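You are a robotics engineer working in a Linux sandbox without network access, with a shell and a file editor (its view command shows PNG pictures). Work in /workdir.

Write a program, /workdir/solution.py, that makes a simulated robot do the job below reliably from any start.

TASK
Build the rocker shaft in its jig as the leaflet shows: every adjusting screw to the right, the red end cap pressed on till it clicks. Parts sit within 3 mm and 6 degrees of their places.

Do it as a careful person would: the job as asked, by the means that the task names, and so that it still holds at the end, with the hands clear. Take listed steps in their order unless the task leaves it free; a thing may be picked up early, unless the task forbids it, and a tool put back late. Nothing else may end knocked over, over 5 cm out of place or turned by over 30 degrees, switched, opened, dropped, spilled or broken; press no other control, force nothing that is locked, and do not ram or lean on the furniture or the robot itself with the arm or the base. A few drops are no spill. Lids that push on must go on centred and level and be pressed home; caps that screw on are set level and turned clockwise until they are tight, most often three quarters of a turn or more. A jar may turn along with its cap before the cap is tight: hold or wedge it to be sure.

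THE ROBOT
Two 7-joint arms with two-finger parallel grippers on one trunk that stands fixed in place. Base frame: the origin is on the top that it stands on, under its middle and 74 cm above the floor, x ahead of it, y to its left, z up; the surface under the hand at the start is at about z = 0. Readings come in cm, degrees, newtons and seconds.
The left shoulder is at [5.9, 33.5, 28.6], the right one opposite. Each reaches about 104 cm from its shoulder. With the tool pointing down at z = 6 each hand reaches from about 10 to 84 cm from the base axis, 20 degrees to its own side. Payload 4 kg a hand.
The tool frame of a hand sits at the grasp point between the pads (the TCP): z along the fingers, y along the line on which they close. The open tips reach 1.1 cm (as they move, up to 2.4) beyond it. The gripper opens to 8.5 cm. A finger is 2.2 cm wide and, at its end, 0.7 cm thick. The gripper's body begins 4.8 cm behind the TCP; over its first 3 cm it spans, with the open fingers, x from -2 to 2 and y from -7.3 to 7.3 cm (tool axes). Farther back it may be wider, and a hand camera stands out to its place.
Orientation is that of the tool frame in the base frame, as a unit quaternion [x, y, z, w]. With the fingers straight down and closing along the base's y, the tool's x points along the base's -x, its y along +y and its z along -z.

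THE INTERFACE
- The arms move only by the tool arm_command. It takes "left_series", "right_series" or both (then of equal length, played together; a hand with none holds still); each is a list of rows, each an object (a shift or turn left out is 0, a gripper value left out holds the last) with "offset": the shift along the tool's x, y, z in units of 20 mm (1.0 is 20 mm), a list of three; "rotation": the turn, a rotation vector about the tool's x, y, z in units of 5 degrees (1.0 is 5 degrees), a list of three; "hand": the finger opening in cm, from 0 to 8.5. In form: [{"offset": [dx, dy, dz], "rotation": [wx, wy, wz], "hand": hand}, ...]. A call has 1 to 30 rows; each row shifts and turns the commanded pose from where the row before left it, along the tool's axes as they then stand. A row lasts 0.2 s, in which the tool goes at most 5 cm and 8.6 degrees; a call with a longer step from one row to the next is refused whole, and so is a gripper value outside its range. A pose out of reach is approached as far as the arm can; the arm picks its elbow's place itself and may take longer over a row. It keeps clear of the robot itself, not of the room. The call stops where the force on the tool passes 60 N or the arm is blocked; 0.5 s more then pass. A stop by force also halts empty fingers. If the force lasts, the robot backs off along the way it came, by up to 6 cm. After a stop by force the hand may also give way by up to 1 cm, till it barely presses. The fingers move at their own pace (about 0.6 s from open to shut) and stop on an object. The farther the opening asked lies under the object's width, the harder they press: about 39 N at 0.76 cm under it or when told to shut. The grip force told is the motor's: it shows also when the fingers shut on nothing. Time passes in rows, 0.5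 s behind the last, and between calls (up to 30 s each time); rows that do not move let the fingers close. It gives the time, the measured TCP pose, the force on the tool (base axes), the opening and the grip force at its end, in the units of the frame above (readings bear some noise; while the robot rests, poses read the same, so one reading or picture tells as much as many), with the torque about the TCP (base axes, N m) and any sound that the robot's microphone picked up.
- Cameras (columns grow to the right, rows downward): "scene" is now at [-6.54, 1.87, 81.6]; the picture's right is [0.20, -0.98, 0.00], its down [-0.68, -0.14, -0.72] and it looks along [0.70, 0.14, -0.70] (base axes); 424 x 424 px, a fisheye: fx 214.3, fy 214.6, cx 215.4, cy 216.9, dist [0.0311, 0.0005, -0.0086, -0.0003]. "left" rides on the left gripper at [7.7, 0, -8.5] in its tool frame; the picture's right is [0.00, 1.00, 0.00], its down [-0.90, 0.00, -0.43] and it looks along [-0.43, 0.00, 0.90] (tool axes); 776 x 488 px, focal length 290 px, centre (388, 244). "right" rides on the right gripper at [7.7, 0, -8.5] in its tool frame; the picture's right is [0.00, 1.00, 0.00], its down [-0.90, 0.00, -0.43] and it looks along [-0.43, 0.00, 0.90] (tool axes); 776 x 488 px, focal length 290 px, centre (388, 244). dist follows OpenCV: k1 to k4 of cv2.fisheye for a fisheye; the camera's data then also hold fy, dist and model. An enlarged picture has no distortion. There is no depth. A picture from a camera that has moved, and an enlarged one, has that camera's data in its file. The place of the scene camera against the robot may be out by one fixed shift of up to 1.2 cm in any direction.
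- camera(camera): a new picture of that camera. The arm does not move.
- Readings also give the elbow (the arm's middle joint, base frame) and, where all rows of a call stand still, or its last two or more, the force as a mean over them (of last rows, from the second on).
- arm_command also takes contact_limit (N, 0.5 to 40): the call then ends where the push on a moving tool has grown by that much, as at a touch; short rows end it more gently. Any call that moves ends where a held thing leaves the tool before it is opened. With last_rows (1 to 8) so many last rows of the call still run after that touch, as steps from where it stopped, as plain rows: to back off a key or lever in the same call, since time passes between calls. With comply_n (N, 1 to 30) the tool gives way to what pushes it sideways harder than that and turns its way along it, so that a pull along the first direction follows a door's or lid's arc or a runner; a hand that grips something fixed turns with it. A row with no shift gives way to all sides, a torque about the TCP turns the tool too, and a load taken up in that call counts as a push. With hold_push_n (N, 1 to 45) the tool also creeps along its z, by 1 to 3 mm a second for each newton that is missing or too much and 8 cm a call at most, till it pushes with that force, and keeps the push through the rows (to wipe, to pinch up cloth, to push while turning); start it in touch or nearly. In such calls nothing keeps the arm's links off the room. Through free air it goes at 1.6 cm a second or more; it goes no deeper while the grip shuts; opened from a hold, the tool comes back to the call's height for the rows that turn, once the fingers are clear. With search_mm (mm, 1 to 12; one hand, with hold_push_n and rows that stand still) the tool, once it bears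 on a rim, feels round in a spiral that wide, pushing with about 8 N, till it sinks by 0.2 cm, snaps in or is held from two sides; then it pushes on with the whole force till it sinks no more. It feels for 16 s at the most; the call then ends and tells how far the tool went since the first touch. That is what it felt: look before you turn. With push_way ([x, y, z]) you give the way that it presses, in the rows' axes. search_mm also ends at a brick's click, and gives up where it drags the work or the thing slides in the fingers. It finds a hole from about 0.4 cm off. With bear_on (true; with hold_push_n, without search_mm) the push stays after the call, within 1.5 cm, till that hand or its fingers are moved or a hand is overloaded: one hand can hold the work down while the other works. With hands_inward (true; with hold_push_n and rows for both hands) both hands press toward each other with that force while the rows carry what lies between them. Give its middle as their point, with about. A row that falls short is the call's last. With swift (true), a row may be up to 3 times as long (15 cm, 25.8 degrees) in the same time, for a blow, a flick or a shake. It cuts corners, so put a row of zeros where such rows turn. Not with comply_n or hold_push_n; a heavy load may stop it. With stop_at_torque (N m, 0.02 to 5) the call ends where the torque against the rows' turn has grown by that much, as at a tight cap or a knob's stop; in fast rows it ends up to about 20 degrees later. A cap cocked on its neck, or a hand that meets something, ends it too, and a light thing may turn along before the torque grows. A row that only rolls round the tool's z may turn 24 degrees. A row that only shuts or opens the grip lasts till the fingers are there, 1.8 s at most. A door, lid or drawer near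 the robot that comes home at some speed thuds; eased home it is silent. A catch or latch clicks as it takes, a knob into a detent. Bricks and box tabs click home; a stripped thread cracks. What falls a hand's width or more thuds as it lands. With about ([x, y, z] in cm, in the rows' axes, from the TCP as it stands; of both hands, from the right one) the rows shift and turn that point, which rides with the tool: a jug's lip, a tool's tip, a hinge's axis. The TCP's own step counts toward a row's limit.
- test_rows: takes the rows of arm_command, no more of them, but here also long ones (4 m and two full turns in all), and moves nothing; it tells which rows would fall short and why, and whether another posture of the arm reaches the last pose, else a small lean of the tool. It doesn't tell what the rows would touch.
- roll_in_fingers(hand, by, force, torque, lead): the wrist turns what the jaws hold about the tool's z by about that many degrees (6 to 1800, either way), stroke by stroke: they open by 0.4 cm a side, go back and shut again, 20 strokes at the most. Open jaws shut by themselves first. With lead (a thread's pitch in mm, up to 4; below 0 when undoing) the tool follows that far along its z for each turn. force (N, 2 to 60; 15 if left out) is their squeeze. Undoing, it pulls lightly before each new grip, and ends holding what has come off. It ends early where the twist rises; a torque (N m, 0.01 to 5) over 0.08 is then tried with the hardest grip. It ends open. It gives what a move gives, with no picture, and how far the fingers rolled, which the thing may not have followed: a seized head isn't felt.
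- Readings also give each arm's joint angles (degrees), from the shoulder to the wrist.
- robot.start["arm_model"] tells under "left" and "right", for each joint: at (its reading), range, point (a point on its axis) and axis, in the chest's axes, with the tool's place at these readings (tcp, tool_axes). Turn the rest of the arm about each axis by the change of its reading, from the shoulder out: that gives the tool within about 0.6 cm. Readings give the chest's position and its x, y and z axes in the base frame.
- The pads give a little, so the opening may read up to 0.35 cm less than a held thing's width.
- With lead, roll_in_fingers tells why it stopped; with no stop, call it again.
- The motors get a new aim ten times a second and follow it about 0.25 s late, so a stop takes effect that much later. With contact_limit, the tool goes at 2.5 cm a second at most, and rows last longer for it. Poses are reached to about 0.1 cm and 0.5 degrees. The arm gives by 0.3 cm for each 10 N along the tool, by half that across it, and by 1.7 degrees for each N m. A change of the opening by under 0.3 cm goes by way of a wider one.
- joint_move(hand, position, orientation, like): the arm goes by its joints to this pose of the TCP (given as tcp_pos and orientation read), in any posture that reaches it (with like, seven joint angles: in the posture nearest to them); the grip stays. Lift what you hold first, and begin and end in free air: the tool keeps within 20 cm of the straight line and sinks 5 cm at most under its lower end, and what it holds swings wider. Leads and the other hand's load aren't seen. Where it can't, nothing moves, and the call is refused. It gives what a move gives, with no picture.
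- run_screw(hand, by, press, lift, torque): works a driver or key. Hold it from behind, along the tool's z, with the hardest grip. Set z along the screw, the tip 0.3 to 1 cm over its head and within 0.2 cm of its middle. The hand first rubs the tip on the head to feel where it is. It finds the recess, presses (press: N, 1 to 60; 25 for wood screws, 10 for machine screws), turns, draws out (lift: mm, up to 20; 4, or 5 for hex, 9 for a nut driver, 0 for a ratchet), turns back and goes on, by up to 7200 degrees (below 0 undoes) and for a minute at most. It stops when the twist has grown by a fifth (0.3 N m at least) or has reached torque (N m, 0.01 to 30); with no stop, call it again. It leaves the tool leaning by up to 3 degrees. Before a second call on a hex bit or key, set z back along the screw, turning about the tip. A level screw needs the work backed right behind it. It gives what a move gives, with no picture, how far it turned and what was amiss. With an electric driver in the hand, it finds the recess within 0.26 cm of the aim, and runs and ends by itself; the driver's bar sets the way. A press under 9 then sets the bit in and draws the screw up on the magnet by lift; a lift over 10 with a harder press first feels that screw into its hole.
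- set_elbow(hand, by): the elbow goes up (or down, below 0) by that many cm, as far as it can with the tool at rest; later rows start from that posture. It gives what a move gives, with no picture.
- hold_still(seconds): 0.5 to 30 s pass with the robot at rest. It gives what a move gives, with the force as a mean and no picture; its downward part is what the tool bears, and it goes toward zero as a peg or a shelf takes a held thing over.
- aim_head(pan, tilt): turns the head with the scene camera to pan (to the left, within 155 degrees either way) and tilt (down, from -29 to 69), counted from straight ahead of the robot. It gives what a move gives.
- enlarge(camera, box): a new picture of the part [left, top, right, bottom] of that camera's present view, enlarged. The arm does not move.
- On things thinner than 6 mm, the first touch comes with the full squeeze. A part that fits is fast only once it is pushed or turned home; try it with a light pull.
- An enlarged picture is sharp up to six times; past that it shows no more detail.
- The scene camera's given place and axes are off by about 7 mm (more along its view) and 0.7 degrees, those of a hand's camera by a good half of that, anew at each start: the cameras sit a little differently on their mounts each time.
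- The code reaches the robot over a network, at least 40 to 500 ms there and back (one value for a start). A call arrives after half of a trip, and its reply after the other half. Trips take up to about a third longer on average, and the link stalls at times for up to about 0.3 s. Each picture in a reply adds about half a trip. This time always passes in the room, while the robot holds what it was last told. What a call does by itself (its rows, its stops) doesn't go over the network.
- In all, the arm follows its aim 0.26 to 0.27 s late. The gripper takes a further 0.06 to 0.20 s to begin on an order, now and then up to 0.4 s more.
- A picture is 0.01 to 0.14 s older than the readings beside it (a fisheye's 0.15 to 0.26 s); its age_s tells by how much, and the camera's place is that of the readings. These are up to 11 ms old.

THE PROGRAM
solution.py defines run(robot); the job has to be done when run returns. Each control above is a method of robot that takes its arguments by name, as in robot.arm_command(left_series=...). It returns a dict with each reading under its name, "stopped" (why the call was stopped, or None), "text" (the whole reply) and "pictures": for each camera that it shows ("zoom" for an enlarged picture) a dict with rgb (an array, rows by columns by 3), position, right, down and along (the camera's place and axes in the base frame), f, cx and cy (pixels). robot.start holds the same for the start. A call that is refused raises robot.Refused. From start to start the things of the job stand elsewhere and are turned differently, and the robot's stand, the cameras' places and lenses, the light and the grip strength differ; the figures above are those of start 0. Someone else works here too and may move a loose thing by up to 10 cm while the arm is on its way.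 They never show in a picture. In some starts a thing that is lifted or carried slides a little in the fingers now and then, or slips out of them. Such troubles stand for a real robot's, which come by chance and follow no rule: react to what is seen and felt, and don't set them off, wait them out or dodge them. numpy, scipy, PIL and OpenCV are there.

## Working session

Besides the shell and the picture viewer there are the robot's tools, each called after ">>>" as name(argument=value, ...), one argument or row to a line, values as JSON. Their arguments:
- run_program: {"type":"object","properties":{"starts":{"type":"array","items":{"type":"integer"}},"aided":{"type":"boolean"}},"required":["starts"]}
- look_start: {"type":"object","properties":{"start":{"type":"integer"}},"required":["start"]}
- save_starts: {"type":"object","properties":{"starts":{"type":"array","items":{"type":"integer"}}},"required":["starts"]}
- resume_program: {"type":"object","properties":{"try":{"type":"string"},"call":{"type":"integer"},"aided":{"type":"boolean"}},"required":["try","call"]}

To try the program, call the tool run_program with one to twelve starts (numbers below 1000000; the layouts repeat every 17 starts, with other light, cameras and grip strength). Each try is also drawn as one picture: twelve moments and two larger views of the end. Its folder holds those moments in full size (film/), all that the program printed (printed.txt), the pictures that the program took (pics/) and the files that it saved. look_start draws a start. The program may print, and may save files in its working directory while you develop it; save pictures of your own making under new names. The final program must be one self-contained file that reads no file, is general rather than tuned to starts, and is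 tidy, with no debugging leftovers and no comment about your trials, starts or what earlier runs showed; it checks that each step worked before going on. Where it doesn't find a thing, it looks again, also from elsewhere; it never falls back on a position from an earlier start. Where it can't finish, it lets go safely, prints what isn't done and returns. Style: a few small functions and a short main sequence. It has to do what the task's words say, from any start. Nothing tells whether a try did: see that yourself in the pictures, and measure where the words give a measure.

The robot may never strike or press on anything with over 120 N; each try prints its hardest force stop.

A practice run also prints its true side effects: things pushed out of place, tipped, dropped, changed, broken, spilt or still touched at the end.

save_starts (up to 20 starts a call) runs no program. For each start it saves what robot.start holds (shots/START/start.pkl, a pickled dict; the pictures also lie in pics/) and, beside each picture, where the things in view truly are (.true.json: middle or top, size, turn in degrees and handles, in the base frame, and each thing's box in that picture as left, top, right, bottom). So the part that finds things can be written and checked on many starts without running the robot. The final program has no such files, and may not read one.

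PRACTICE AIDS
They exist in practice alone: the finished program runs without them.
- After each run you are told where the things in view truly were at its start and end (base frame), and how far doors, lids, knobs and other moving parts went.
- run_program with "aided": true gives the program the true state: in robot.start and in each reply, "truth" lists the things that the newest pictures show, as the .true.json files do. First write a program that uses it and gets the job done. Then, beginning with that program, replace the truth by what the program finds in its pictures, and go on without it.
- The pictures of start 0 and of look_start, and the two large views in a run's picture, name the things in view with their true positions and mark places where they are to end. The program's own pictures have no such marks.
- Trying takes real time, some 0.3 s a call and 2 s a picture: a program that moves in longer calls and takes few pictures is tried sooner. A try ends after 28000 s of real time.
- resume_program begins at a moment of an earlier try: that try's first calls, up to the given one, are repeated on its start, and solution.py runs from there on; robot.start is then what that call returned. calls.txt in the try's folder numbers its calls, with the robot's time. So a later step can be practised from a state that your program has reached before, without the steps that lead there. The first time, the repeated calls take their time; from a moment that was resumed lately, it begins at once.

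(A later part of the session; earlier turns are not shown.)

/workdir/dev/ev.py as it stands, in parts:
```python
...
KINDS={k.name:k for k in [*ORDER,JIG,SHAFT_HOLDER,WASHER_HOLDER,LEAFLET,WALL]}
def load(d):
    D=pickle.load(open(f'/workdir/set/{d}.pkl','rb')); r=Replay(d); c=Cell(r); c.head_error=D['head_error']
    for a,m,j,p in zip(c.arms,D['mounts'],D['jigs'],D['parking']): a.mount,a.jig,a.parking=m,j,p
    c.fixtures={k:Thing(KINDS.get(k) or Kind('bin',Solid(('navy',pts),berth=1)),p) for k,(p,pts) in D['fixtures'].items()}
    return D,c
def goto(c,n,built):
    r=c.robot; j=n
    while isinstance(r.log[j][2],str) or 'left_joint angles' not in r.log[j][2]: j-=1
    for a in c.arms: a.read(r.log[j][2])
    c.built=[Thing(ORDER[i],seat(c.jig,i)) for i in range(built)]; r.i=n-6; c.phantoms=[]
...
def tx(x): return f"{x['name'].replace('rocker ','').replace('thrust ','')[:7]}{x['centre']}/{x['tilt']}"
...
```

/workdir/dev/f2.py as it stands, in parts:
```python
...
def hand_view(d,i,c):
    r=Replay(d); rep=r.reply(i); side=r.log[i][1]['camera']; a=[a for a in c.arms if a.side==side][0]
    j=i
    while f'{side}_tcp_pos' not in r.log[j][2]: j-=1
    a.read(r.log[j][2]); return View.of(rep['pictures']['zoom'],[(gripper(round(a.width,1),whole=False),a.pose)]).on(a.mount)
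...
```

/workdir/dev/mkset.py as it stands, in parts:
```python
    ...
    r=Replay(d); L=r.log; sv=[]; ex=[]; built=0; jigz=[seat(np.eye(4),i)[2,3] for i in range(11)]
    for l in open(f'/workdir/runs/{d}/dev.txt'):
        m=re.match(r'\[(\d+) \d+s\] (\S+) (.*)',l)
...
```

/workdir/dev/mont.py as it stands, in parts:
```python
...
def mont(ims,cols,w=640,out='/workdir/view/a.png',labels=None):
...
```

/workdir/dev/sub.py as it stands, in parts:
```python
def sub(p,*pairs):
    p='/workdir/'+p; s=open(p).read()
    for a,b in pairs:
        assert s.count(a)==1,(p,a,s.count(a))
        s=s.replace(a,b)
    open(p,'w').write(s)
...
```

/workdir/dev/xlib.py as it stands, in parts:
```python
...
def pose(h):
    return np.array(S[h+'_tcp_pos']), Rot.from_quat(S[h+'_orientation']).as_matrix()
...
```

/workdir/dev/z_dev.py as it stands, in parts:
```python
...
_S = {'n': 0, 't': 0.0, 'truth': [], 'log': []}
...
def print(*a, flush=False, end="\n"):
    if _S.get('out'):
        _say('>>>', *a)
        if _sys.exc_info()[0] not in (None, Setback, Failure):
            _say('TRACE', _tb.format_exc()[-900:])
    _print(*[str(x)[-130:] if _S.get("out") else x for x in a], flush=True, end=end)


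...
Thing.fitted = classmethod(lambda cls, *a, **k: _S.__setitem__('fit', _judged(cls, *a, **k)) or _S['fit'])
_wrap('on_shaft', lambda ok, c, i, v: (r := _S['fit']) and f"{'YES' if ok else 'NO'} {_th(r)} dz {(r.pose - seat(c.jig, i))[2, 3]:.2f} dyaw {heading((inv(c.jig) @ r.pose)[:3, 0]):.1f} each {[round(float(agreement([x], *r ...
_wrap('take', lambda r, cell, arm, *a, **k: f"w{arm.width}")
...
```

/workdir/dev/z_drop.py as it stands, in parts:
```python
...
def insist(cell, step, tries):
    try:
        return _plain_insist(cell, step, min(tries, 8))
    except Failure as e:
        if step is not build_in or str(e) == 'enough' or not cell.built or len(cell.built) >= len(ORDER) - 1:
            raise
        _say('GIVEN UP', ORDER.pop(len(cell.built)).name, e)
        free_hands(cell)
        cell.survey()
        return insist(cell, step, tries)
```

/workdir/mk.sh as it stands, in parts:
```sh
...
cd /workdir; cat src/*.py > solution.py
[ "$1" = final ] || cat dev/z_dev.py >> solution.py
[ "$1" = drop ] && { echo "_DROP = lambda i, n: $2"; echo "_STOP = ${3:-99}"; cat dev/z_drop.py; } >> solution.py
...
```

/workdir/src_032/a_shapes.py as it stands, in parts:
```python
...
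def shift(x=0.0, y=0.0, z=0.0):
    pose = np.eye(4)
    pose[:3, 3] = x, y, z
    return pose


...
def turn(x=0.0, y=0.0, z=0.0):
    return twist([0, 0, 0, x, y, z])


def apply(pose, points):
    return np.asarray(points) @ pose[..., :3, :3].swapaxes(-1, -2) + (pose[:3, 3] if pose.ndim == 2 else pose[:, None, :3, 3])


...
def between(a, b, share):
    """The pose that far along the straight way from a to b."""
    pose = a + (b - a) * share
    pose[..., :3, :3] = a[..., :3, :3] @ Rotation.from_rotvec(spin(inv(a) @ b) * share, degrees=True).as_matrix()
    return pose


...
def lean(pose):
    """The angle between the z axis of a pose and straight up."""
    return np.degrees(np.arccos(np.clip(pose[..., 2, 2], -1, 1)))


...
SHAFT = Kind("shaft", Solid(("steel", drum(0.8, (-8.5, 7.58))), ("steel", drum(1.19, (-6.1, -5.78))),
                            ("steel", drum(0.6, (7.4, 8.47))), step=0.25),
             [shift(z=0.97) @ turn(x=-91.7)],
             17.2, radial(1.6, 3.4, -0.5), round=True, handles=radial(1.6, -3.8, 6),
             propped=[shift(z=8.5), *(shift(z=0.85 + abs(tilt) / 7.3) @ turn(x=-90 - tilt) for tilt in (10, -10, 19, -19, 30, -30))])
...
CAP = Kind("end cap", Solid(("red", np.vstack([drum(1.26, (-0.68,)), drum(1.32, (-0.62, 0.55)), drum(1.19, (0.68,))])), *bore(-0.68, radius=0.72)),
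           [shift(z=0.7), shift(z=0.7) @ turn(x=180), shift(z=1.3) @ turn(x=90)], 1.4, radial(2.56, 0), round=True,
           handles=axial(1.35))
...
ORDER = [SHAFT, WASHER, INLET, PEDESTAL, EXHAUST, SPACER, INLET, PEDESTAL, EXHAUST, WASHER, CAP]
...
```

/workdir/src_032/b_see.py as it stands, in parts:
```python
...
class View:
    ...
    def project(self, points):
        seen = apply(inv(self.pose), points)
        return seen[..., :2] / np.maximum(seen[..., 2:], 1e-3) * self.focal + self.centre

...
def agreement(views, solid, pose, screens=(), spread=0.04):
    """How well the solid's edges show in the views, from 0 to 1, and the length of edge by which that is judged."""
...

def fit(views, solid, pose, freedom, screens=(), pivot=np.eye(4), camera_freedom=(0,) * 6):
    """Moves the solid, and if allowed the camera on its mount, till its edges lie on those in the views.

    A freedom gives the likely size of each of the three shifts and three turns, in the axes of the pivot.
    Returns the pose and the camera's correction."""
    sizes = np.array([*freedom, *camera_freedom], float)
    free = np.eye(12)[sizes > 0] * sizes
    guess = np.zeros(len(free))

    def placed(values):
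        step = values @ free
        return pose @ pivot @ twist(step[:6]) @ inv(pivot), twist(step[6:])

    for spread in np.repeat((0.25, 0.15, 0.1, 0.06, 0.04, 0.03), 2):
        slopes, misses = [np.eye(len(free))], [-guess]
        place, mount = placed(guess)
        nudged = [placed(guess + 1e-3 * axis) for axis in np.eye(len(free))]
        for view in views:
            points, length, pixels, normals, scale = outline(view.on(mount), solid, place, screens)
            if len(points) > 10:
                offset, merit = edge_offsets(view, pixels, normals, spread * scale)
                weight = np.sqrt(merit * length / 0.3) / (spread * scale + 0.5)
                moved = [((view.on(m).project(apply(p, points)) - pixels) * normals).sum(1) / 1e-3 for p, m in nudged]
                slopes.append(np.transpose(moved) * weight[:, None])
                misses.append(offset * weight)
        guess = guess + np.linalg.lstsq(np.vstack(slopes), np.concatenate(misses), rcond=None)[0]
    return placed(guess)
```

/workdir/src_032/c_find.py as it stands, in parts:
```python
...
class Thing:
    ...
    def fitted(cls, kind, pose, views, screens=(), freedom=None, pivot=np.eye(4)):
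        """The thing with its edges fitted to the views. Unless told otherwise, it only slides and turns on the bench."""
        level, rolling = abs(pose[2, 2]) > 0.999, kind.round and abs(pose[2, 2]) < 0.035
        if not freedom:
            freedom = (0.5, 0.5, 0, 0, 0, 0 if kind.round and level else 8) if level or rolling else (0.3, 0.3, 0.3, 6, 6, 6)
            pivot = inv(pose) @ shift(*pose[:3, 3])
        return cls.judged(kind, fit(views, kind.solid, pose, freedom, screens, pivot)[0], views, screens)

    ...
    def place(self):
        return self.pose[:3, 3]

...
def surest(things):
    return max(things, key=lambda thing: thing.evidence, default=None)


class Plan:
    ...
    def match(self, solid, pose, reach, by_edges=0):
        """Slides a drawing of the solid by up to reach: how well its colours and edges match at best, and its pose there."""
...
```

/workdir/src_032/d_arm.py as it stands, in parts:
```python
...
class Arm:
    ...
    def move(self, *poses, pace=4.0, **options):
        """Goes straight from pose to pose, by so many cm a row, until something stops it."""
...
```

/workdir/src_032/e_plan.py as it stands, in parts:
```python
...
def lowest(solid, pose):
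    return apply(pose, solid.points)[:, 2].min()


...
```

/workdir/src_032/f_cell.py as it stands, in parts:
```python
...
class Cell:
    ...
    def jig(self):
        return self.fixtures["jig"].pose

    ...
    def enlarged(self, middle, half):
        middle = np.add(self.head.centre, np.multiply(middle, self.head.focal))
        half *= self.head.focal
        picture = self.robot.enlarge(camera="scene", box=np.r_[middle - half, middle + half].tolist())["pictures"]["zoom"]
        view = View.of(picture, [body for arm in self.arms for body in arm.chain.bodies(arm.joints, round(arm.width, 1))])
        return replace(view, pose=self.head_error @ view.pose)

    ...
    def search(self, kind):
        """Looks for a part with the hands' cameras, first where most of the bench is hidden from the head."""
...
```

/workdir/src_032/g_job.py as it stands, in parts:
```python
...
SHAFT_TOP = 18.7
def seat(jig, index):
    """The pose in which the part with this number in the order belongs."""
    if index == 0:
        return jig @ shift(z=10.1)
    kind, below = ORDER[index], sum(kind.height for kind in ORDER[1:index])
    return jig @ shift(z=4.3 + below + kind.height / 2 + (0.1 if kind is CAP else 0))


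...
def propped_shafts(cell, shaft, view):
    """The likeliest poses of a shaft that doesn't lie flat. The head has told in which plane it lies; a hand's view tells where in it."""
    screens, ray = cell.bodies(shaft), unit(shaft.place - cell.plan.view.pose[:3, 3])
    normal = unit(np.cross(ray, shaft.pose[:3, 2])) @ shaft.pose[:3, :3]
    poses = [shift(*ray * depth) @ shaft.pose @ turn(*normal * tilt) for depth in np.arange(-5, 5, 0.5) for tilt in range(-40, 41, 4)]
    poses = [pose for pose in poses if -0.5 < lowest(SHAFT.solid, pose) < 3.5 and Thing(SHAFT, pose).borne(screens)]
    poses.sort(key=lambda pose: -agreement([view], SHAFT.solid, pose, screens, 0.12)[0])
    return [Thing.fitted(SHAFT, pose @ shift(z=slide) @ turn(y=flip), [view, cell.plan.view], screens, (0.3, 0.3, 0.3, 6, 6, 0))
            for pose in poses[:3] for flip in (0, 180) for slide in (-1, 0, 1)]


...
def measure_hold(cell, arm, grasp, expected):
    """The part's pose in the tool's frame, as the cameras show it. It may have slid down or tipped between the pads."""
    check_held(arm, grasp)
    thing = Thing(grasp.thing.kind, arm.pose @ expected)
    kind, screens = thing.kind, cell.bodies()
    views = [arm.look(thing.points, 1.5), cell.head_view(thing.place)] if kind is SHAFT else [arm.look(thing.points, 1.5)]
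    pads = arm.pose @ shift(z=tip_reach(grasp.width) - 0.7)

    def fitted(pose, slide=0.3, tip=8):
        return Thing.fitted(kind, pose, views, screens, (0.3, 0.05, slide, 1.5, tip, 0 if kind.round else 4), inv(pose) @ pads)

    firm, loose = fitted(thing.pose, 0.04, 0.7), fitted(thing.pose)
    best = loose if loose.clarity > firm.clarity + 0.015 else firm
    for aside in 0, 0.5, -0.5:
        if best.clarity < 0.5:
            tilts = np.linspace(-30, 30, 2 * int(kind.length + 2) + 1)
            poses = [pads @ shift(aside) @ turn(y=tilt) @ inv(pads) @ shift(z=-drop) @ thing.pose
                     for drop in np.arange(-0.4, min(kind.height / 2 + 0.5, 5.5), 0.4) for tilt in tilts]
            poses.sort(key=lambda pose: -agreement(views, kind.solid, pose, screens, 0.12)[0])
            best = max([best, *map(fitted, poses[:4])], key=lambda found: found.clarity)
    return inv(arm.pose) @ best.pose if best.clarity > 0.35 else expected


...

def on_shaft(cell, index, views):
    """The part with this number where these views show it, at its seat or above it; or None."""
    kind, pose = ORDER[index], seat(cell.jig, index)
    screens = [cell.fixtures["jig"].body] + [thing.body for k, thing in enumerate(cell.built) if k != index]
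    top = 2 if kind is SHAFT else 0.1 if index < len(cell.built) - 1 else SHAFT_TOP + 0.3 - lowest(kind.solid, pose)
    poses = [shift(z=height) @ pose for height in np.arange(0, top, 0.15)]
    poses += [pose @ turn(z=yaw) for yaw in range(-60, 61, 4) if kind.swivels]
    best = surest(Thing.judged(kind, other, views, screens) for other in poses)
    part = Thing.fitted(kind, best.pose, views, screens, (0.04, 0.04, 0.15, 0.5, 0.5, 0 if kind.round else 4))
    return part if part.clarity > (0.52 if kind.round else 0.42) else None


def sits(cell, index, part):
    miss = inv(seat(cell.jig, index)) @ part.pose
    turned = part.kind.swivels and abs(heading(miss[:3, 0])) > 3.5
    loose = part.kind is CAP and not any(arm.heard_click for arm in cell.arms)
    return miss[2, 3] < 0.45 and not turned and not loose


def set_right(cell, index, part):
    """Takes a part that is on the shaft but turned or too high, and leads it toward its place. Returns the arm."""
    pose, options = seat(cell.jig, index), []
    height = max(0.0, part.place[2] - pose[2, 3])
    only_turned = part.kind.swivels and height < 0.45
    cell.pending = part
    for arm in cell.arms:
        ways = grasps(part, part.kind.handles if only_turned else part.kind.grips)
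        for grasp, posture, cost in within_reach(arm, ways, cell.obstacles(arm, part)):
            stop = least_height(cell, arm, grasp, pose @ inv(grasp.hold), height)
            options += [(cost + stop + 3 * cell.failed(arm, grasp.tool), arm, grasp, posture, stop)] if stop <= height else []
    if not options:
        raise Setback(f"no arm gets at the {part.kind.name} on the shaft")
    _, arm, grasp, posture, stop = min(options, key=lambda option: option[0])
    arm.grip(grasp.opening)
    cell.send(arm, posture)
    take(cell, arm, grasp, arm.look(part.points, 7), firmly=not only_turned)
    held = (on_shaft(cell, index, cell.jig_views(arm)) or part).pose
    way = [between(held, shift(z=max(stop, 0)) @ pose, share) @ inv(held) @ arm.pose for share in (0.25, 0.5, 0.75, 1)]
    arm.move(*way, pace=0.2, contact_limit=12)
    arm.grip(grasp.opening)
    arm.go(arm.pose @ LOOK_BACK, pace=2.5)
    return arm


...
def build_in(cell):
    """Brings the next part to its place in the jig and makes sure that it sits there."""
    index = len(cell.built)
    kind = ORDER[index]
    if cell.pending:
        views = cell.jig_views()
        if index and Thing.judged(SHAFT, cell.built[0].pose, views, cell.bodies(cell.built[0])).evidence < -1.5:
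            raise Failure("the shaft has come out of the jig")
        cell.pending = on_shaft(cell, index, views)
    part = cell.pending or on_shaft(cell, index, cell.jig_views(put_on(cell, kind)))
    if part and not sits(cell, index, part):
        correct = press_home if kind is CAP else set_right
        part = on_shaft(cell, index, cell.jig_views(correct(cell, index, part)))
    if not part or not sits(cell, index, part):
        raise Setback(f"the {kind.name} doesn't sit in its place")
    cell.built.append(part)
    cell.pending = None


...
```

```bash
cd /workdir; cat dev/f2.py; sed -n 1,30p dev/f1.py; ls set | tr '\n' ' '
```

```text
from f1 import *
def hand_view(d,i,c):
    r=Replay(d); rep=r.reply(i); side=r.log[i][1]['camera']; a=[a for a in c.arms if a.side==side][0]
    j=i
    while f'{side}_tcp_pos' not in r.log[j][2]: j-=1
    a.read(r.log[j][2]); return View.of(rep['pictures']['zoom'],[(gripper(round(a.width,1),whole=False),a.pose)]).on(a.mount)
def show(fs): return [(desc(t.pose)[:3].round(1).tolist(),round(heading(t.pose[:3,2])),round(lean(t.pose)),round(float(t.clarity),2),round(float(t.evidence),1)) for t in sorted(fs,key=lambda t:-t.evidence)[:3]]
def at(d,n0,n):
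    """the cell after the survey that ends at call n"""
    c=surveys(d,n0)[-1][1]; c.first_plan=c.plan; c.robot._r.i=n-6; c.robot._r.stop=10**9; return c
if __name__=='__main__':
  ims=[]
  for d,n0,n in ('023_start70',40,76),('023_start74',39,62):
    c=at(d,n0,n); t0=time.time(); c.survey(); print(d,time.time()-t0,[(x['centre'],x['tilt']) for x in S['truth'] if x['name']=='rocker shaft'])
    sh=[t for t in c.loose if t.kind is SHAFT]; print(' head',show(sh)); ims.append(np.clip(c.plan.since(c.first_plan).features[...,[1,2,0]]*128+128,0,255).astype(np.uint8))
    L=Replay(d).log
    for i in [i for i in range(n+1,min(len(L),100)) if L[i][0]=='enlarge' and L[i][1]['camera']!='scene'][:2]:
        v=hand_view(d,i,c); t0=time.time(); f=fallen_shaft(c,sh[0],v)
        print(' ',i,v.pose[:3,3].round(),show(f),round(time.time()-t0)); ims.append(draw(v,[t.body for t in [surest(f)] if t]))
  mont(ims,3,450)
"""dump the cell at every survey of a run"""
from rp import *
import io,contextlib,copy as cp
def surveys(d,stop=10**9):
    got=[]; old=Cell.survey
    def sv(s):
        old(s); c=cp.copy(s); c.fixtures=dict(s.fixtures); c.loose=list(s.loose); c.built=list(s.built); got.append((S['n'],c,S['truth']))
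    Cell.survey=sv
    with contextlib.redirect_stdout(io.StringIO()): go(d,stop)
    Cell.survey=old
    return got
def tiles(d,n):
    r=Replay(d); return [View.of(r.reply(i)['pictures']['zoom']) for i in range(n-5,n+1)]
if __name__=='__main__':
    ims=[]
    for d,n in ('023_start70',76),('023_start74',62):
        for v in tiles(d,n)[1::3]: ims.append(v.rgb[...,::-1].astype(np.uint8))
    r=Replay('023_start70'); ims+=[r.reply(i)['pictures']['zoom']['rgb'][...,::-1] for i in (53,54)]
    mont(ims,3,480)
019_start17.pkl 019_start36.pkl 020_start57.pkl 020_start60.pkl 021_start56.pkl 021_start63.pkl 021_start66.pkl 022_start72.pkl 022_start73.pkl 023_start69.pkl 023_start70.pkl 023_start74.pkl 024_start70.pkl 024_start74.pkl 024_start84.pkl 025_start85.pkl 025_start86.pkl 025_start87.pkl 025_start88.pkl 025_start89.pkl 025_start90.pkl 026_start86.pkl 026_start89.pkl 026_start91.pkl 026_start92.pkl 026_start93.pkl 026_start94.pkl 027_start101.pkl 027_start95.pkl 027_start96.pkl 027_start97.pkl 
```

```bash
cd /workdir/dev; export OMP_NUM_THREADS=1; python3 mkset.py 031_start106 031_start107 031_start108; cat > os1.py <<'E'
"""on_shaft cases: (call, index, views, truth line)"""
from ev import *
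import re
def shaft_cases(d):
    D,c=load(d); r=c.robot; L=r.log; built=0; last=None
    for l in open(f'/workdir/runs/{d}/dev.txt'):
        if 'GIVEN UP' in l: break
        m=re.match(r'\[(\d+) \d+s\] on_shaft (YES|NO) (.*?) \[',l)
        if not m: continue
        i=int(m[1]); kind=KINDS[m[3]]
        if i==last: break
        last=i
        if built>10: break
        if ORDER[built] is not kind: built+=1
        if built>10 or ORDER[built] is not kind: break
        js=[i] if L[i][1].get('camera')=='scene' else [max(j for j in range(i) if L[j][0]=='enlarge' and L[j][1]['camera']=='scene'),i]
        views=[]
        for j in js:
            goto(c,j,built)
            if L[j][1]['camera']=='scene':
                r.i=j-1; views.append(c.enlarged((0,0),0.1))
            else: views.append(hand_view(d,j,c))
        tr=[x for j in js for x in (L[j][2].get('truth') or []) if NAMES.get(x['name']) is kind and norm(np.subtract(x['centre'][:2],c.jig[:2,3]))<1.5 and x['centre'][2]>seat(c.jig,built)[2,3]-0.3]
        goto(c,i,built)
        yield c,i,built,views,(tr[-1] if tr else None)
if __name__=='__main__':
    ims=[]
    for d,calls in (('031_start106',[91]),('031_start107',[88]),('031_start108',[99,448])):
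        for c,i,b,views,x in shaft_cases(d):
            if i in calls:
                print(d,i,b,x and tx(x))
                for v in views:
                    u=v.project(apply(c.jig,[0,0,17.6])); s=v.focal/norm(v.pose[:3,3]-apply(c.jig,[0,0,17.6]))*4
                    ims.append(cv2.warpAffine(v.rgb.astype(np.uint8)[...,::-1],np.float32([[150/s,0,150-u[0]*150/s],[0,150/s,150-u[1]*150/s]]),(300,300),flags=cv2.INTER_CUBIC))
    mont(ims,4,300)
E
python3 os1.py
```

```text
031_start106 32 29
031_start107 42 27
031_start108 26 11
031_start106 91 1 washer[26.1, -17.6, 17.6]/22
031_start107 88 1 washer[33.3, -17.8, 17.6]/26
031_start108 99 1 washer[31.0, -1.1, 17.6]/26
031_start108 448 7 pedesta[32.0, -1.0, 18.1]/167
```

View /workdir/view/a.png

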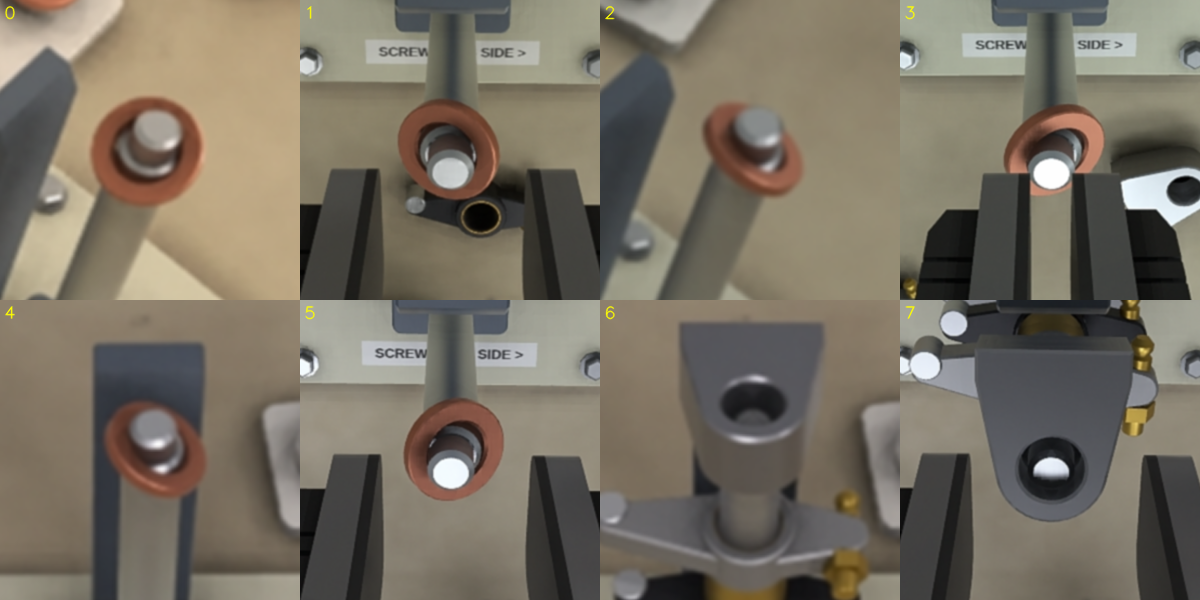

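```bash
cd /workdir/dev; export OMP_NUM_THREADS=1; cat > os2.py <<'E'
from os1 import *
def askew(cell,index,views,screens):
    kind,pose=ORDER[index],seat(cell.jig,index)
    bottom=lowest(kind.solid,pose)
    poses=[shift(z=height-bottom)@pose@turn(*tilt*turn(z=way)[:2,0]) for height in np.arange(16.8,18.7,0.2) for tilt in (11,23) for way in range(0,360,45)]
    poses.sort(key=lambda pose:-agreement(views,kind.solid,pose,screens,0.1)[0])
    return surest(Thing.fitted(kind,p,views,screens,(0.15,0.15,0.15,6,6,0 if kind.round else 6)) for p in poses[:3])
for d in sys.argv[1:]:
    for c,i,b,views,x in shaft_cases(d):
        for index,true in ((b,x),(b+1,None)):
            if index in (0,11) or index==b+1 and not (x and x['tilt']%180<3 and x['centre'][2]<seat(c.jig,b)[2,3]+.6): continue
            c.built=[Thing(ORDER[k],seat(c.jig,k)) for k in range(index)]
            screens=[c.fixtures['jig'].body]+[t.body for t in c.built]
            t0=time.time(); a=askew(c,index,views,screens); t1=time.time()-t0
            on_shaft(c,index,views) if 0 else None
            S['out']=io.StringIO(); p=on_shaft(c,index,views); u=S['fit']
            if a.clarity>0.42 or true and 3<true['tilt']<177: print(d[4:],i,index,ORDER[index].name[:6],'true',true and tx(true)[7:],f'| up z{u.place[2]:.1f} c{u.clarity:.2f} e{u.evidence:.1f} | askew',(a.place-c.jig[:3,3]).round(1),f'{lean(a.pose):.0f} c{a.clarity:.2f} e{a.evidence:.1f} {t1:.1f}s')
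E
python3 os2.py 031_start106 031_start107 031_start108 | cut -c1-170 | awk 'NR<60'
```

```text
start106 91 1 washer true 26.1, -17.6, 17.6]/22 | up z17.7 c0.43 e4.5 | askew [-0.   0.1 17.6] 24 c0.66 e10.2 1.1s
start107 88 1 washer true 33.3, -17.8, 17.6]/26 | up z4.8 c0.45 e2.1 | askew [ 0.  -0.1 17.6] 26 c0.65 e7.5 1.0s
start107 518 7 pedest true [34.0, -17.1, 18.1]/13 | up z16.4 c0.27 e0.7 | askew [ 0.2  0.1 18.3] 13 c0.56 e11.2 1.6s
start108 99 1 washer true 31.0, -1.1, 17.6]/26 | up z4.7 c0.46 e2.2 | askew [ 0.  -0.1 17.6] 27 c0.63 e8.9 1.2s
start108 258 3 pedest true [31.8, -0.9, 11.8]/2 | up z11.7 c0.50 e5.3 | askew [-0.1  0.1 17.7] 11 c0.45 e4.5 1.4s
start108 308 5 spacer true None | up z12.2 c0.36 e1.1 | askew [-0.   0.  19.1] 22 c0.54 e0.7 0.6s
start108 448 7 pedest true [32.0, -1.0, 18.1]/167 | up z18.0 c0.42 e6.9 | askew [ 0.2 -0.  18.3] 13 c0.57 e11.9 1.7s
start108 459 7 pedest true [31.9, -1.0, 18.1]/168 | up z18.1 c0.40 e5.4 | askew [ 0.2 -0.1 18.3] 12 c0.67 e14.0 1.8s
start108 464 7 pedest true [32.0, -1.0, 18.0]/168 | up z17.9 c0.42 e6.7 | askew [ 0.2 -0.  18.2] 12 c0.57 e11.5 1.8s
start108 478 7 pedest true [32.0, -1.0, 18.0]/168 | up z17.9 c0.43 e7.3 | askew [ 0.2 -0.  18.2] 12 c0.57 e11.6 1.8s
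start108 488 7 pedest true [32.0, -1.1, 18.0]/168 | up z18.0 c0.42 e5.9 | askew [ 0.2 -0.1 18.2] 12 c0.66 e14.2 1.8s
start108 493 7 pedest true [31.9, -1.0, 18.0]/168 | up z17.9 c0.43 e7.2 | askew [ 0.2 -0.  18.2] 12 c0.57 e11.6 1.9s
start108 507 7 pedest true [31.9, -1.0, 18.0]/168 | up z17.9 c0.44 e7.6 | askew [ 0.1 -0.1 18.2] 12 c0.57 e11.7 1.8s
start108 517 7 pedest true [32.0, -1.1, 18.0]/168 | up z18.0 c0.42 e6.0 | askew [ 0.2 -0.1 18.2] 12 c0.67 e14.3 1.9s
start108 522 7 pedest true [31.9, -1.0, 18.0]/169 | up z17.9 c0.44 e7.5 | askew [ 0.1 -0.1 18.2] 11 c0.58 e11.9 1.7s
start108 536 7 pedest true [31.9, -1.0, 18.0]/169 | up z17.9 c0.46 e8.3 | askew [ 0.1 -0.1 18.2] 11 c0.58 e12.2 1.5s
start108 546 7 pedest true [31.9, -1.0, 18.0]/169 | up z18.0 c0.44 e6.8 | askew [ 0.1 -0.  18.2] 11 c0.67 e14.5 1.6s
start108 551 7 pedest true [31.9, -1.0, 18.0]/171 | up z17.9 c0.46 e8.3 | askew [ 0.1 -0.  18.1] 10 c0.59 e12.6 1.7s
start108 565 7 pedest true [31.9, -1.0, 18.0]/171 | up z17.9 c0.47 e8.8 | askew [ 0.1 -0.  18.1] 9 c0.60 e13.1 1.7s
start108 575 7 pedest true [31.9, -1.1, 18.0]/171 | up z18.0 c0.44 e6.7 | askew [ 0.1 -0.1 18.1] 9 c0.68 e15.0 1.7s
start108 580 7 pedest true [31.9, -1.0, 17.9]/172 | up z17.8 c0.50 e10.2 | askew [ 0.1 -0.1 18. ] 8 c0.60 e13.7 1.7s
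start108 594 7 pedest true [31.9, -1.0, 17.9]/172 | up z17.9 c0.49 e9.8 | askew [ 0.1 -0.  18. ] 8 c0.63 e15.0 1.8s
start108 604 7 pedest true [31.9, -1.0, 17.9]/172 | up z17.9 c0.47 e7.9 | askew [ 0.1 -0.1 18. ] 8 c0.69 e16.0 1.7s
start108 609 7 pedest true [31.9, -1.0, 17.8]/174 | up z17.7 c0.53 e11.2 | askew [ 0.1 -0.  17.9] 6 c0.63 e15.0 1.9s
start108 623 7 pedest true [31.9, -1.0, 17.8]/174 | up z17.8 c0.54 e11.5 | askew [ 0.1 -0.  17.9] 6 c0.64 e15.3 1.8s
start108 634 7 pedest true [31.9, -1.0, 17.8]/174 | up z17.7 c0.50 e5.3 | askew [ 0.1  0.1 17.9] 6 c0.63 e7.8 1.6s
start108 670 9 washer true None | up z17.4 c0.44 e4.7 | askew [ 0.  -0.  17.9] 23 c0.47 e5.3 1.7s
```

```bash
cd /workdir/dev; export OMP_NUM_THREADS=1; (python3 os2.py 019_start17 019_start36 020_start57 020_start60 021_start56 021_start63 021_start66 022_start72 > /tmp/a1.txt 2>&1 & python3 os2.py 022_start73 025_start85 025_start87 025_start88 026_start91 027_start101 027_start95 027_start96 027_start97 > /tmp/a2.txt 2>&1; wait); cat /tmp/a1.txt /tmp/a2.txt | awk '{c=$(NF-2); sub("c","",c); if (c>0.49) print}' | cut -c1-150 | head -50; cat /tmp/a?.txt | wc -l
```

```text
Still running in the background as job /tmp/bash_jobs.1000/e9e458248b08 (pid 10757).
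```

```bash
cat /tmp/bash_jobs.1000/e9e458248b08/stdout | head -50
```

```text
start17 299 9 washer true 31.0, 4.0, 17.5]/0 | up z17.5 c0.65 e9.9 | askew [ 0.   0.  17.5] 3 c0.66 e10.1 1.8s
start17 299 10 end ca true None | up z18.8 c0.28 e0.6 | askew [-0.   0.  17.4] 24 c0.50 e3.3 1.5s
start17 345 10 end ca true [31.0, 4.0, 18.5]/0 | up z18.6 c0.62 e6.3 | askew [-0.  -0.  18.6] 1 c0.63 e6.4 1.5s
start36 313 9 washer true 31.0, 4.0, 17.5]/0 | up z17.5 c0.63 e9.5 | askew [-0.   0.  17.4] 5 c0.64 e9.8 1.8s
start36 313 10 end ca true None | up z19.1 c0.33 e1.3 | askew [-0.1  0.  17.4] 23 c0.50 e3.7 1.5s
start36 337 10 end ca true [31.0, 4.0, 18.5]/0 | up z18.6 c0.66 e7.6 | askew [-0.  -0.  18.6] 1 c0.67 e7.6 1.5s
start57 341 9 washer true 31.0, -1.0, 17.5]/0 | up z17.5 c0.65 e9.9 | askew [-0.  -0.  17.5] 7 c0.62 e9.5 1.8s
start57 341 10 end ca true None | up z18.4 c0.36 e2.2 | askew [-0.  -0.  17.6] 24 c0.50 e4.1 1.5s
start57 368 10 end ca true None | up z18.7 c0.33 e1.1 | askew [-0.  -0.  17.4] 23 c0.53 e3.3 1.2s
start57 398 10 end ca true [31.0, -1.0, 18.5]/0 | up z18.5 c0.61 e6.4 | askew [ 0.  -0.  18.5] 1 c0.61 e6.4 1.5s
start60 292 9 washer true None | up z17.7 c0.43 e4.5 | askew [ 0.   0.  16.9] 29 c0.50 e3.3 1.9s
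start60 317 9 washer true 31.0, 4.0, 17.5]/0 | up z17.5 c0.67 e10.4 | askew [ 0.  -0.  17.5] 3 c0.68 e10.5 1.8s
start60 317 10 end ca true None | up z19.2 c0.31 e1.0 | askew [ 0.1 -0.  17.5] 23 c0.51 e4.0 1.5s
start60 338 10 end ca true [31.0, 4.0, 18.5]/0 | up z18.6 c0.60 e6.0 | askew [ 0.  -0.  18.6] 1 c0.59 e6.0 1.6s
start56 291 9 washer true None | up z17.8 c0.45 e5.2 | askew [-0.  -0.  16.9] 17 c0.54 e3.7 1.8s
start56 313 9 washer true 33.2, -17.7, 17.5]/0 | up z17.5 c0.70 e11.1 | askew [-0.   0.  17.5] 3 c0.69 e10.9 1.7s
start56 313 10 end ca true None | up z18.3 c0.32 e1.1 | askew [-0.   0.  17.4] 20 c0.50 e3.6 1.4s
start56 340 10 end ca true [33.2, -17.7, 18.5]/0 | up z18.5 c0.68 e8.4 | askew [-0.  -0.  18.5] 0 c0.67 e8.3 1.4s
start63 333 9 washer true 31.0, 4.0, 17.5]/0 | up z17.5 c0.62 e9.2 | askew [-0.   0.  17.5] 5 c0.63 e9.4 1.9s
start63 369 10 end ca true [31.0, 4.0, 18.5]/0 | up z18.5 c0.67 e7.8 | askew [ 0.  -0.  18.5] 0 c0.67 e7.8 1.7s
start66 299 9 washer true 31.0, 4.0, 17.5]/0 | up z17.5 c0.67 e10.3 | askew [ 0.   0.  17.5] 3 c0.68 e10.6 2.1s
start66 299 10 end ca true None | up z19.2 c0.28 e0.6 | askew [-0.   0.  17.5] 25 c0.53 e4.1 1.9s
start66 323 10 end ca true [31.0, 4.0, 18.5]/0 | up z18.6 c0.61 e6.1 | askew [ 0.1  0.  18.5] 1 c0.61 e6.2 1.7s
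start72 315 9 washer true None | up z17.6 c0.44 e4.8 | askew [ 0.  -0.  16.9] 17 c0.52 e4.0 1.9s
start72 339 9 washer true 26.2, -17.7, 17.5]/0 | up z17.5 c0.67 e10.6 | askew [-0.  -0.  17.5] 1 c0.67 e10.5 1.9s
start72 339 10 end ca true None | up z18.3 c0.35 e2.0 | askew [-0.  -0.  17.4] 19 c0.52 e4.3 1.4s
start72 362 10 end ca true [26.2, -17.7, 18.6]/0 | up z18.8 c0.62 e6.6 | askew [-0.  -0.  18.8] 1 c0.62 e6.7 1.4s
start72 370 10 end ca true [26.2, -17.7, 18.5]/0 | up z18.7 c0.61 e7.2 | askew [-0.   0.  18.7] 1 c0.62 e7.2 1.4s
start73 295 9 washer true None | up z17.7 c0.45 e5.0 | askew [ 0.  -0.  16.9] 17 c0.54 e3.7 1.8s
start73 315 9 washer true 33.2, -17.7, 17.5]/0 | up z17.5 c0.67 e10.5 | askew [ 0.  -0.  17.5] 4 c0.66 e10.0 1.8s
start73 315 10 end ca true None | up z18.3 c0.32 e1.3 | askew [-0.1  0.  17.4] 21 c0.52 e4.2 1.5s
start73 340 10 end ca true [33.2, -17.7, 18.6]/0 | up z18.7 c0.67 e8.2 | askew [-0.  -0.  18.7] 0 c0.67 e8.2 1.5s
start73 347 10 end ca true [33.2, -17.7, 18.5]/0 | up z18.5 c0.67 e8.2 | askew [ 0.  -0.  18.5] 1 c0.67 e8.3 1.3s
start97 566 9 washer true 31.0, 4.0, 17.5]/0 | up z17.5 c0.67 e10.3 | askew [-0.  -0.  17.5] 2 c0.67 e10.4 1.7s
start97 566 10 end ca true None | up z18.7 c0.31 e1.2 | askew [ 0.  -0.  17.5] 24 c0.52 e4.3 1.4s
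start97 947 10 end ca true [31.1, 4.1, 19.0]/17 | up z19.0 c0.38 e2.6 | askew [ 0.1  0.1 19. ] 18 c0.63 e6.8 1.3s
50
```

```bash
cd /workdir; grep -h "on_shaft YES" runs/01[7-9]*/dev.txt runs/02[0-6]*/dev.txt | python3 -c "
import sys,re,collections,numpy as np
D=collections.defaultdict(list)
for l in sys.stdin:
    m=re.search(r'YES (.*?) \[(.*?)\] c(\S+) TRUE \[(.*?)\].* dz (\S+)',l)
    if not m: continue
    z=float(m[2].split()[2]); dz=float(m[5]); tz=float(m[4].split(',')[2])
    if abs(tz-(z-dz))<0.15: D[round(z-dz,1),m[1]].append(dz)
for k in sorted(D): print(k,len(D[k]),np.percentile(D[k],[0,10,50,90,100]).round(2))
"
```

```text
(4.5, 'washer') 30 [-0.04 -0.02  0.02  0.11  0.23]
(5.5, 'inlet rocker') 80 [-0.08 -0.02  0.01  0.06  0.1 ]
(7.3, 'pedestal') 28 [-0.06 -0.04  0.    0.08  0.13]
(9.1, 'exhaust rocker') 52 [-0.07 -0.02  0.02  0.06  0.13]
(10.1, 'shaft') 39 [-0.05 -0.03  0.    0.07  0.38]
(11.0, 'spacer') 27 [0.   0.04 0.09 0.14 0.15]
(12.9, 'inlet rocker') 53 [-0.17 -0.04 -0.01  0.03  0.08]
(14.7, 'pedestal') 26 [-0.09 -0.06 -0.02  0.01  0.05]
(16.5, 'exhaust rocker') 51 [-0.06 -0.04  0.02  0.04  0.12]
(17.5, 'washer') 25 [-0.1  -0.03  0.02  0.06  0.1 ]
(18.5, 'end cap') 29 [-0.01  0.03  0.09  0.17  0.29]
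```

```bash
cd /workdir; python3 - <<'E'
import sys; sys.path.insert(0,'dev')
from sub import sub, block
sub('src/b_see.py',
('''def fit(views, solid, pose, freedom''','''def likeliest(views, solid, poses, screens, count):
    """So many of the poses, those in which the solid's edges lie nearest to edges in the views."""
    return sorted(poses, key=lambda pose: -agreement(views, solid, pose, screens, 0.12)[0])[:count]


def fit(views, solid, pose, freedom'''))
sub('src/g_job.py',
('''    poses.sort(key=lambda pose: -agreement([view], SHAFT.solid, pose, screens, 0.12)[0])
''',''),
('for pose in poses[:3] for flip in (0, 180)','for pose in likeliest([view], SHAFT.solid, poses, screens, 3) for flip in (0, 180)'),
('''            poses.sort(key=lambda pose: -agreement(views, kind.solid, pose, screens, 0.12)[0])
            best = max([best, *map(fitted, poses[:4])], key=lambda found: found.clarity)
''','''            best = max([best, *map(fitted, likeliest(views, kind.solid, poses, screens, 4))], key=lambda found: found.clarity)
'''),
('''def on_shaft(cell, index, views):''','''def askew_on_tip(kind, pose, views, screens):
    """The part that belongs at this pose, if the views show it caught askew on the shaft's tip."""
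    bottom = lowest(kind.solid, pose)
    poses = [shift(z=height - bottom) @ pose @ turn(*tilt * turn(z=way)[:2, 0])
             for height in np.arange(max(16.8, bottom + 0.2), SHAFT_TOP, 0.2) for tilt in (11, 23) for way in range(0, 360, 45)]
    fits = [Thing.fitted(kind, other, views, screens, (0.15, 0.15, 0.15, 6, 6, 0 if kind.round else 6))
            for other in likeliest(views, kind.solid, poses, screens, 3)]
    return [part for part in fits if part.clarity > 0.52 and part.evidence > 5.5 and lean(part.pose) > 5]


def on_shaft(cell, index, views):'''),
('''    return part if part.clarity > (0.52 if kind.round else 0.42) else None
''','''    found = [part] if part.clarity > (0.52 if kind.round else 0.42) else []
    if index == len(cell.built) > 0 and (not found or part.place[2] > pose[2, 3] + 0.15):
        found += askew_on_tip(kind, pose, views, screens)
    return surest(found)
'''),
('''    return miss[2, 3] < 0.45 and not turned and not loose''','''    return miss[2, 3] < 0.45 and lean(miss) < 5 and not turned and not loose'''),
('''but turned or too high, and''','''but turned, askew or too high, and'''),
('''    way = [between(held, shift(z=max(stop, 0)) @ pose, share) @ inv(held) @ arm.pose for share in (0.25, 0.5, 0.75, 1)]
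    arm.move(*way, pace=0.2, contact_limit=12)
''','''    way = [between(held, shift(z=height) @ pose, share) for share in (0.25, 0.5, 0.75, 1)] + [shift(z=max(stop, 0)) @ pose]
    arm.move(*way @ inv(held) @ arm.pose, pace=0.2, contact_limit=12)
'''),
('''press_home if kind is CAP else set_right''','''press_home if kind is CAP and lean(part.pose) < 5 else set_right'''))
sub('dev/z_dev.py',("(r := _S['fit']) and f","(r := ok or _S['fit']) and f"))
E
./mk.sh drop "-1*(n<1)*(i in (1,2,3))" 4; python3 -c "
import numpy as np
a=[np.eye(4)]*3; print((a@np.eye(4)).shape)"
```

```text
1845 solution.py
(3, 4, 4)
```

>>> run_program(
  starts=[106,107,108],
  aided=true,
)

```text
start 106: the program ran to its end; ended at 3795 s after 1540 calls; force stops 0; side effects: none; picture: runs/033_start106/film.png
truly, at the start (base frame, cm): rocker shaft middle [35.9, -0.8, 9.1], turned -54.0 degrees; thrust washer middle [38.4, -15.4, 1.8], turned -44.0 degrees; inlet rocker middle [3.3, 12.4, 0.8], turned 28.0 degrees; rocker pedestal middle [-6.4, -11.6, 1.0], turned -177.0 degrees; exhaust rocker middle [17.5, -28.0, 0.8], turned -47.0 degrees; inlet rocker middle [1.0, -19.2, 0.8], turned -5.0 degrees; rocker pedestal middle [32.5, -34.3, 1.0], turned -61.0 degrees; exhaust rocker middle [32.0, -49.6, 0.8], turned 1.0 degrees; thrust washer middle [42.5, -19.2, 1.8], turned -44.0 degrees; end cap middle [44.6, -27.5, 0.7], turned 171.0 degrees; leaflet middle [65.8, -13.6, 13.3], turned -31.0 degrees; shaft holder middle [35.9, -0.8, 1.5], turned -54.0 degrees; washer holder middle [40.5, -17.3, 1.1], turned -44.0 degrees
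truly, at the end (base frame, cm): rocker shaft middle [26.2, -17.7, 10.1], turned -36.0 degrees; thrust washer middle [26.1, -17.7, 4.5], turned -66.0 degrees; inlet rocker middle [3.3, 12.4, 0.8], turned 28.0 degrees; rocker pedestal middle [26.7, -17.2, 15.5], turned -45.0 degrees; exhaust rocker middle [25.9, -17.6, 11.5], turned -38.0 degrees; spacer tube middle [26.2, -17.7, 13.4], turned -178.0 degrees; inlet rocker middle [25.7, -17.4, 5.5], turned -40.0 degrees; rocker pedestal middle [27.3, -16.2, 8.5], turned -40.0 degrees; exhaust rocker middle [32.0, -49.6, 0.8], turned 1.0 degrees; thrust washer middle [26.2, -17.7, 16.7], turned -64.0 degrees; end cap middle [26.2, -17.7, 18.5], turned 154.0 degrees
ets at the exhaust rocker on the shaft.
Setback: the spacer doesn't sit in its place.
Setback: the spacer doesn't sit in its place.
Setback: the spacer doesn't sit in its place.
Setback: the spacer doesn't sit in its place.
Setback: the spacer doesn't sit in its place.
Setback: the spacer doesn't sit in its place.
Setback: the spacer doesn't sit in its place.
Setback: the spacer doesn't sit in its place.
Setback: no arm gets at the inlet rocker on the shaft.
Setback: no arm gets at the inlet rocker on the shaft.
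Setback: no arm gets at the inlet rocker on the shaft.
Setback: no arm gets at the inlet rocker on the shaft.
Setback: no arm gets at the inlet rocker on the shaft.
Setback: no arm gets at the inlet rocker on the shaft.
Setback: no arm gets at the inlet rocker on the shaft.
Setback: no arm gets at the inlet rocker on the shaft.
Setback: the pedestal has moved.
Setback: the pedestal had to be drawn into free room.
Setback: the pedestal doesn't sit in its place.
Setback: the pedestal doesn't sit in its place.
Setback: the pedestal doesn't sit in its place.
Setback: the pedestal doesn't sit in its place.
Setback: the pedestal doesn't sit in its place.
Setback: the pedestal doesn't sit in its place.
Setback: no arm gets at the exhaust rocker on the shaft.
Setback: no arm gets at the exhaust rocker on the shaft.
Setback: no arm gets at the exhaust rocker on the shaft.
Setback: no arm gets at the exhaust rocker on the shaft.
Setback: no arm gets at the exhaust rocker on the shaft.
Setback: no arm gets at the exhaust rocker on the shaft.
Setback: no arm gets at the exhaust rocker on the shaft.
Setback: no arm gets at the exhaust rocker on the shaft.
Setback: the washer doesn't sit in its place.
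Setback: the washer doesn't sit in its place.
Setback: the washer doesn't sit in its place.
Setback: the washer doesn't sit in its place.
Setback: the washer doesn't sit in its place.
Setback: the fingers didn't get hold of the washer.
Setback: the washer doesn't sit in its place.
Setback: the washer doesn't sit in its place.
Setback: the end cap doesn't sit in its place.
Setback: the end cap doesn't sit in its place.
Setback: the end cap doesn't sit in its place.
Setback: the end cap doesn't sit in its place.
Setback: the end cap doesn't sit in its place.
Setback: the end cap doesn't sit in its place.
Setback: the end cap doesn't sit in its place.
Setback: the end cap doesn't sit in its place.
Not done: the end cap doesn't sit in its place. Not built in: end cap.

start 107: the program ran to its end; ended at 445 s after 215 calls; force stops 0; side effects: none; picture: runs/033_start107/film.png
truly, at the start (base frame, cm): rocker shaft middle [23.8, -1.9, 9.1], turned -49.0 degrees; thrust washer middle [52.1, -19.9, 1.8], turned -34.0 degrees; inlet rocker middle [7.7, 7.3, 0.8], turned -39.0 degrees; rocker pedestal middle [-4.1, -10.1, 1.0], turned -17.0 degrees; exhaust rocker middle [50.8, -33.5, 0.8], turned -141.0 degrees; spacer tube middle [29.4, 9.1, 1.1], turned 25.0 degrees; inlet rocker middle [11.2, -25.2, 0.8], turned -30.0 degrees; rocker pedestal middle [28.7, -30.6, 1.0], turned 70.0 degrees; exhaust rocker middle [50.5, -53.5, 0.8], turned -28.0 degrees; thrust washer middle [56.8, -23.1, 1.8], turned -34.0 degrees; end cap middle [43.8, -11.3, 0.7], turned -134.0 degrees; washer holder middle [54.5, -21.5, 1.1], turned -34.0 degrees; leaflet middle [75.3, -12.5, 13.3], turned -34.0 degrees; shaft holder middle [23.8, -1.9, 1.5], turned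 -49.0 degrees
truly, at the end (base frame, cm): rocker shaft middle [33.2, -17.7, 10.1], turned -47.0 degrees; thrust washer middle [33.2, -17.7, 4.5], turned -45.0 degrees; inlet rocker middle [7.7, 7.3, 0.8], turned -39.0 degrees; rocker pedestal middle [-4.1, -10.1, 1.0], turned -17.0 degrees; exhaust rocker middle [50.8, -33.5, 0.8], turned -141.0 degrees; spacer tube middle [29.4, 9.1, 1.1], turned 25.0 degrees; inlet rocker middle [32.9, -17.3, 5.5], turned -55.0 degrees; rocker pedestal middle [33.8, -17.1, 7.3], turned -44.0 degrees; exhaust rocker middle [50.5, -53.5, 0.8], turned -28.0 degrees; thrust washer middle [56.7, -23.0, 1.8], turned -34.0 degrees; end cap middle [43.8, -11.3, 0.7], turned -134.0 degrees; blue bench bin middle [26.9, 42.4, 3.8], turned -42.0 degrees
Setback: the washer slipped out.
Setback: the inlet rocker slipped out.
Setback: the pedestal slipped out.
Not done: enough. Not built in: exhaust rocker, spacer, inlet rocker, pedestal, exhaust rocker, washer, end cap.

start 108: the program ran to its end; ended at 458 s after 223 calls; force stops 0; side effects: none; picture: runs/033_start108/film.png
truly, at the start (base frame, cm): rocker shaft middle [48.4, 14.6, 9.1], turned -112.0 degrees; thrust washer middle [41.6, -7.3, 1.8], turned -83.0 degrees; inlet rocker middle [7.6, 19.9, 0.8], turned 30.0 degrees; rocker pedestal middle [14.5, 8.6, 1.0], turned 94.0 degrees; exhaust rocker middle [26.0, -26.9, 0.8], turned 85.0 degrees; spacer tube middle [20.5, 20.2, 1.1], turned 26.0 degrees; inlet rocker middle [35.2, 15.3, 0.8], turned 28.0 degrees; rocker pedestal middle [22.8, -18.4, 1.0], turned 68.0 degrees; exhaust rocker middle [33.7, -39.6, 0.8], turned -15.0 degrees; thrust washer middle [42.4, -12.8, 1.8], turned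 -83.0 degrees; end cap middle [33.3, -16.1, 0.7], turned 136.0 degrees; shaft holder middle [48.4, 14.6, 1.5], turned -112.0 degrees; leaflet middle [61.3, -23.9, 13.3], turned -92.0 degrees; washer holder middle [42.0, -10.0, 1.1], turned -83.0 degrees
truly, at the end (base frame, cm): rocker shaft middle [31.0, -1.0, 10.1], turned -119.0 degrees; thrust washer middle [31.0, -1.0, 4.5], turned -102.0 degrees; inlet rocker middle [7.6, 19.9, 0.8], turned 30.0 degrees; rocker pedestal middle [31.8, -1.0, 7.3], turned 90.0 degrees; exhaust rocker middle [26.0, -26.9, 0.8], turned 85.0 degrees; spacer tube middle [20.5, 20.2, 1.1], turned 26.0 degrees; inlet rocker middle [30.9, -0.5, 5.5], turned -88.0 degrees; rocker pedestal middle [22.8, -18.4, 1.0], turned 68.0 degrees; exhaust rocker middle [33.7, -39.6, 0.8], turned -15.0 degrees; thrust washer middle [42.4, -12.8, 1.8], turned -83.0 degrees; end cap middle [33.3, -16.1, 0.7], turned 136.0 degrees
Setback: the washer slipped out.
Setback: the inlet rocker slipped out.
Setback: the pedestal slipped out.
Not done: enough. Not built in: exhaust rocker, spacer, inlet rocker, pedestal, exhaust rocker, washer, end cap.
```

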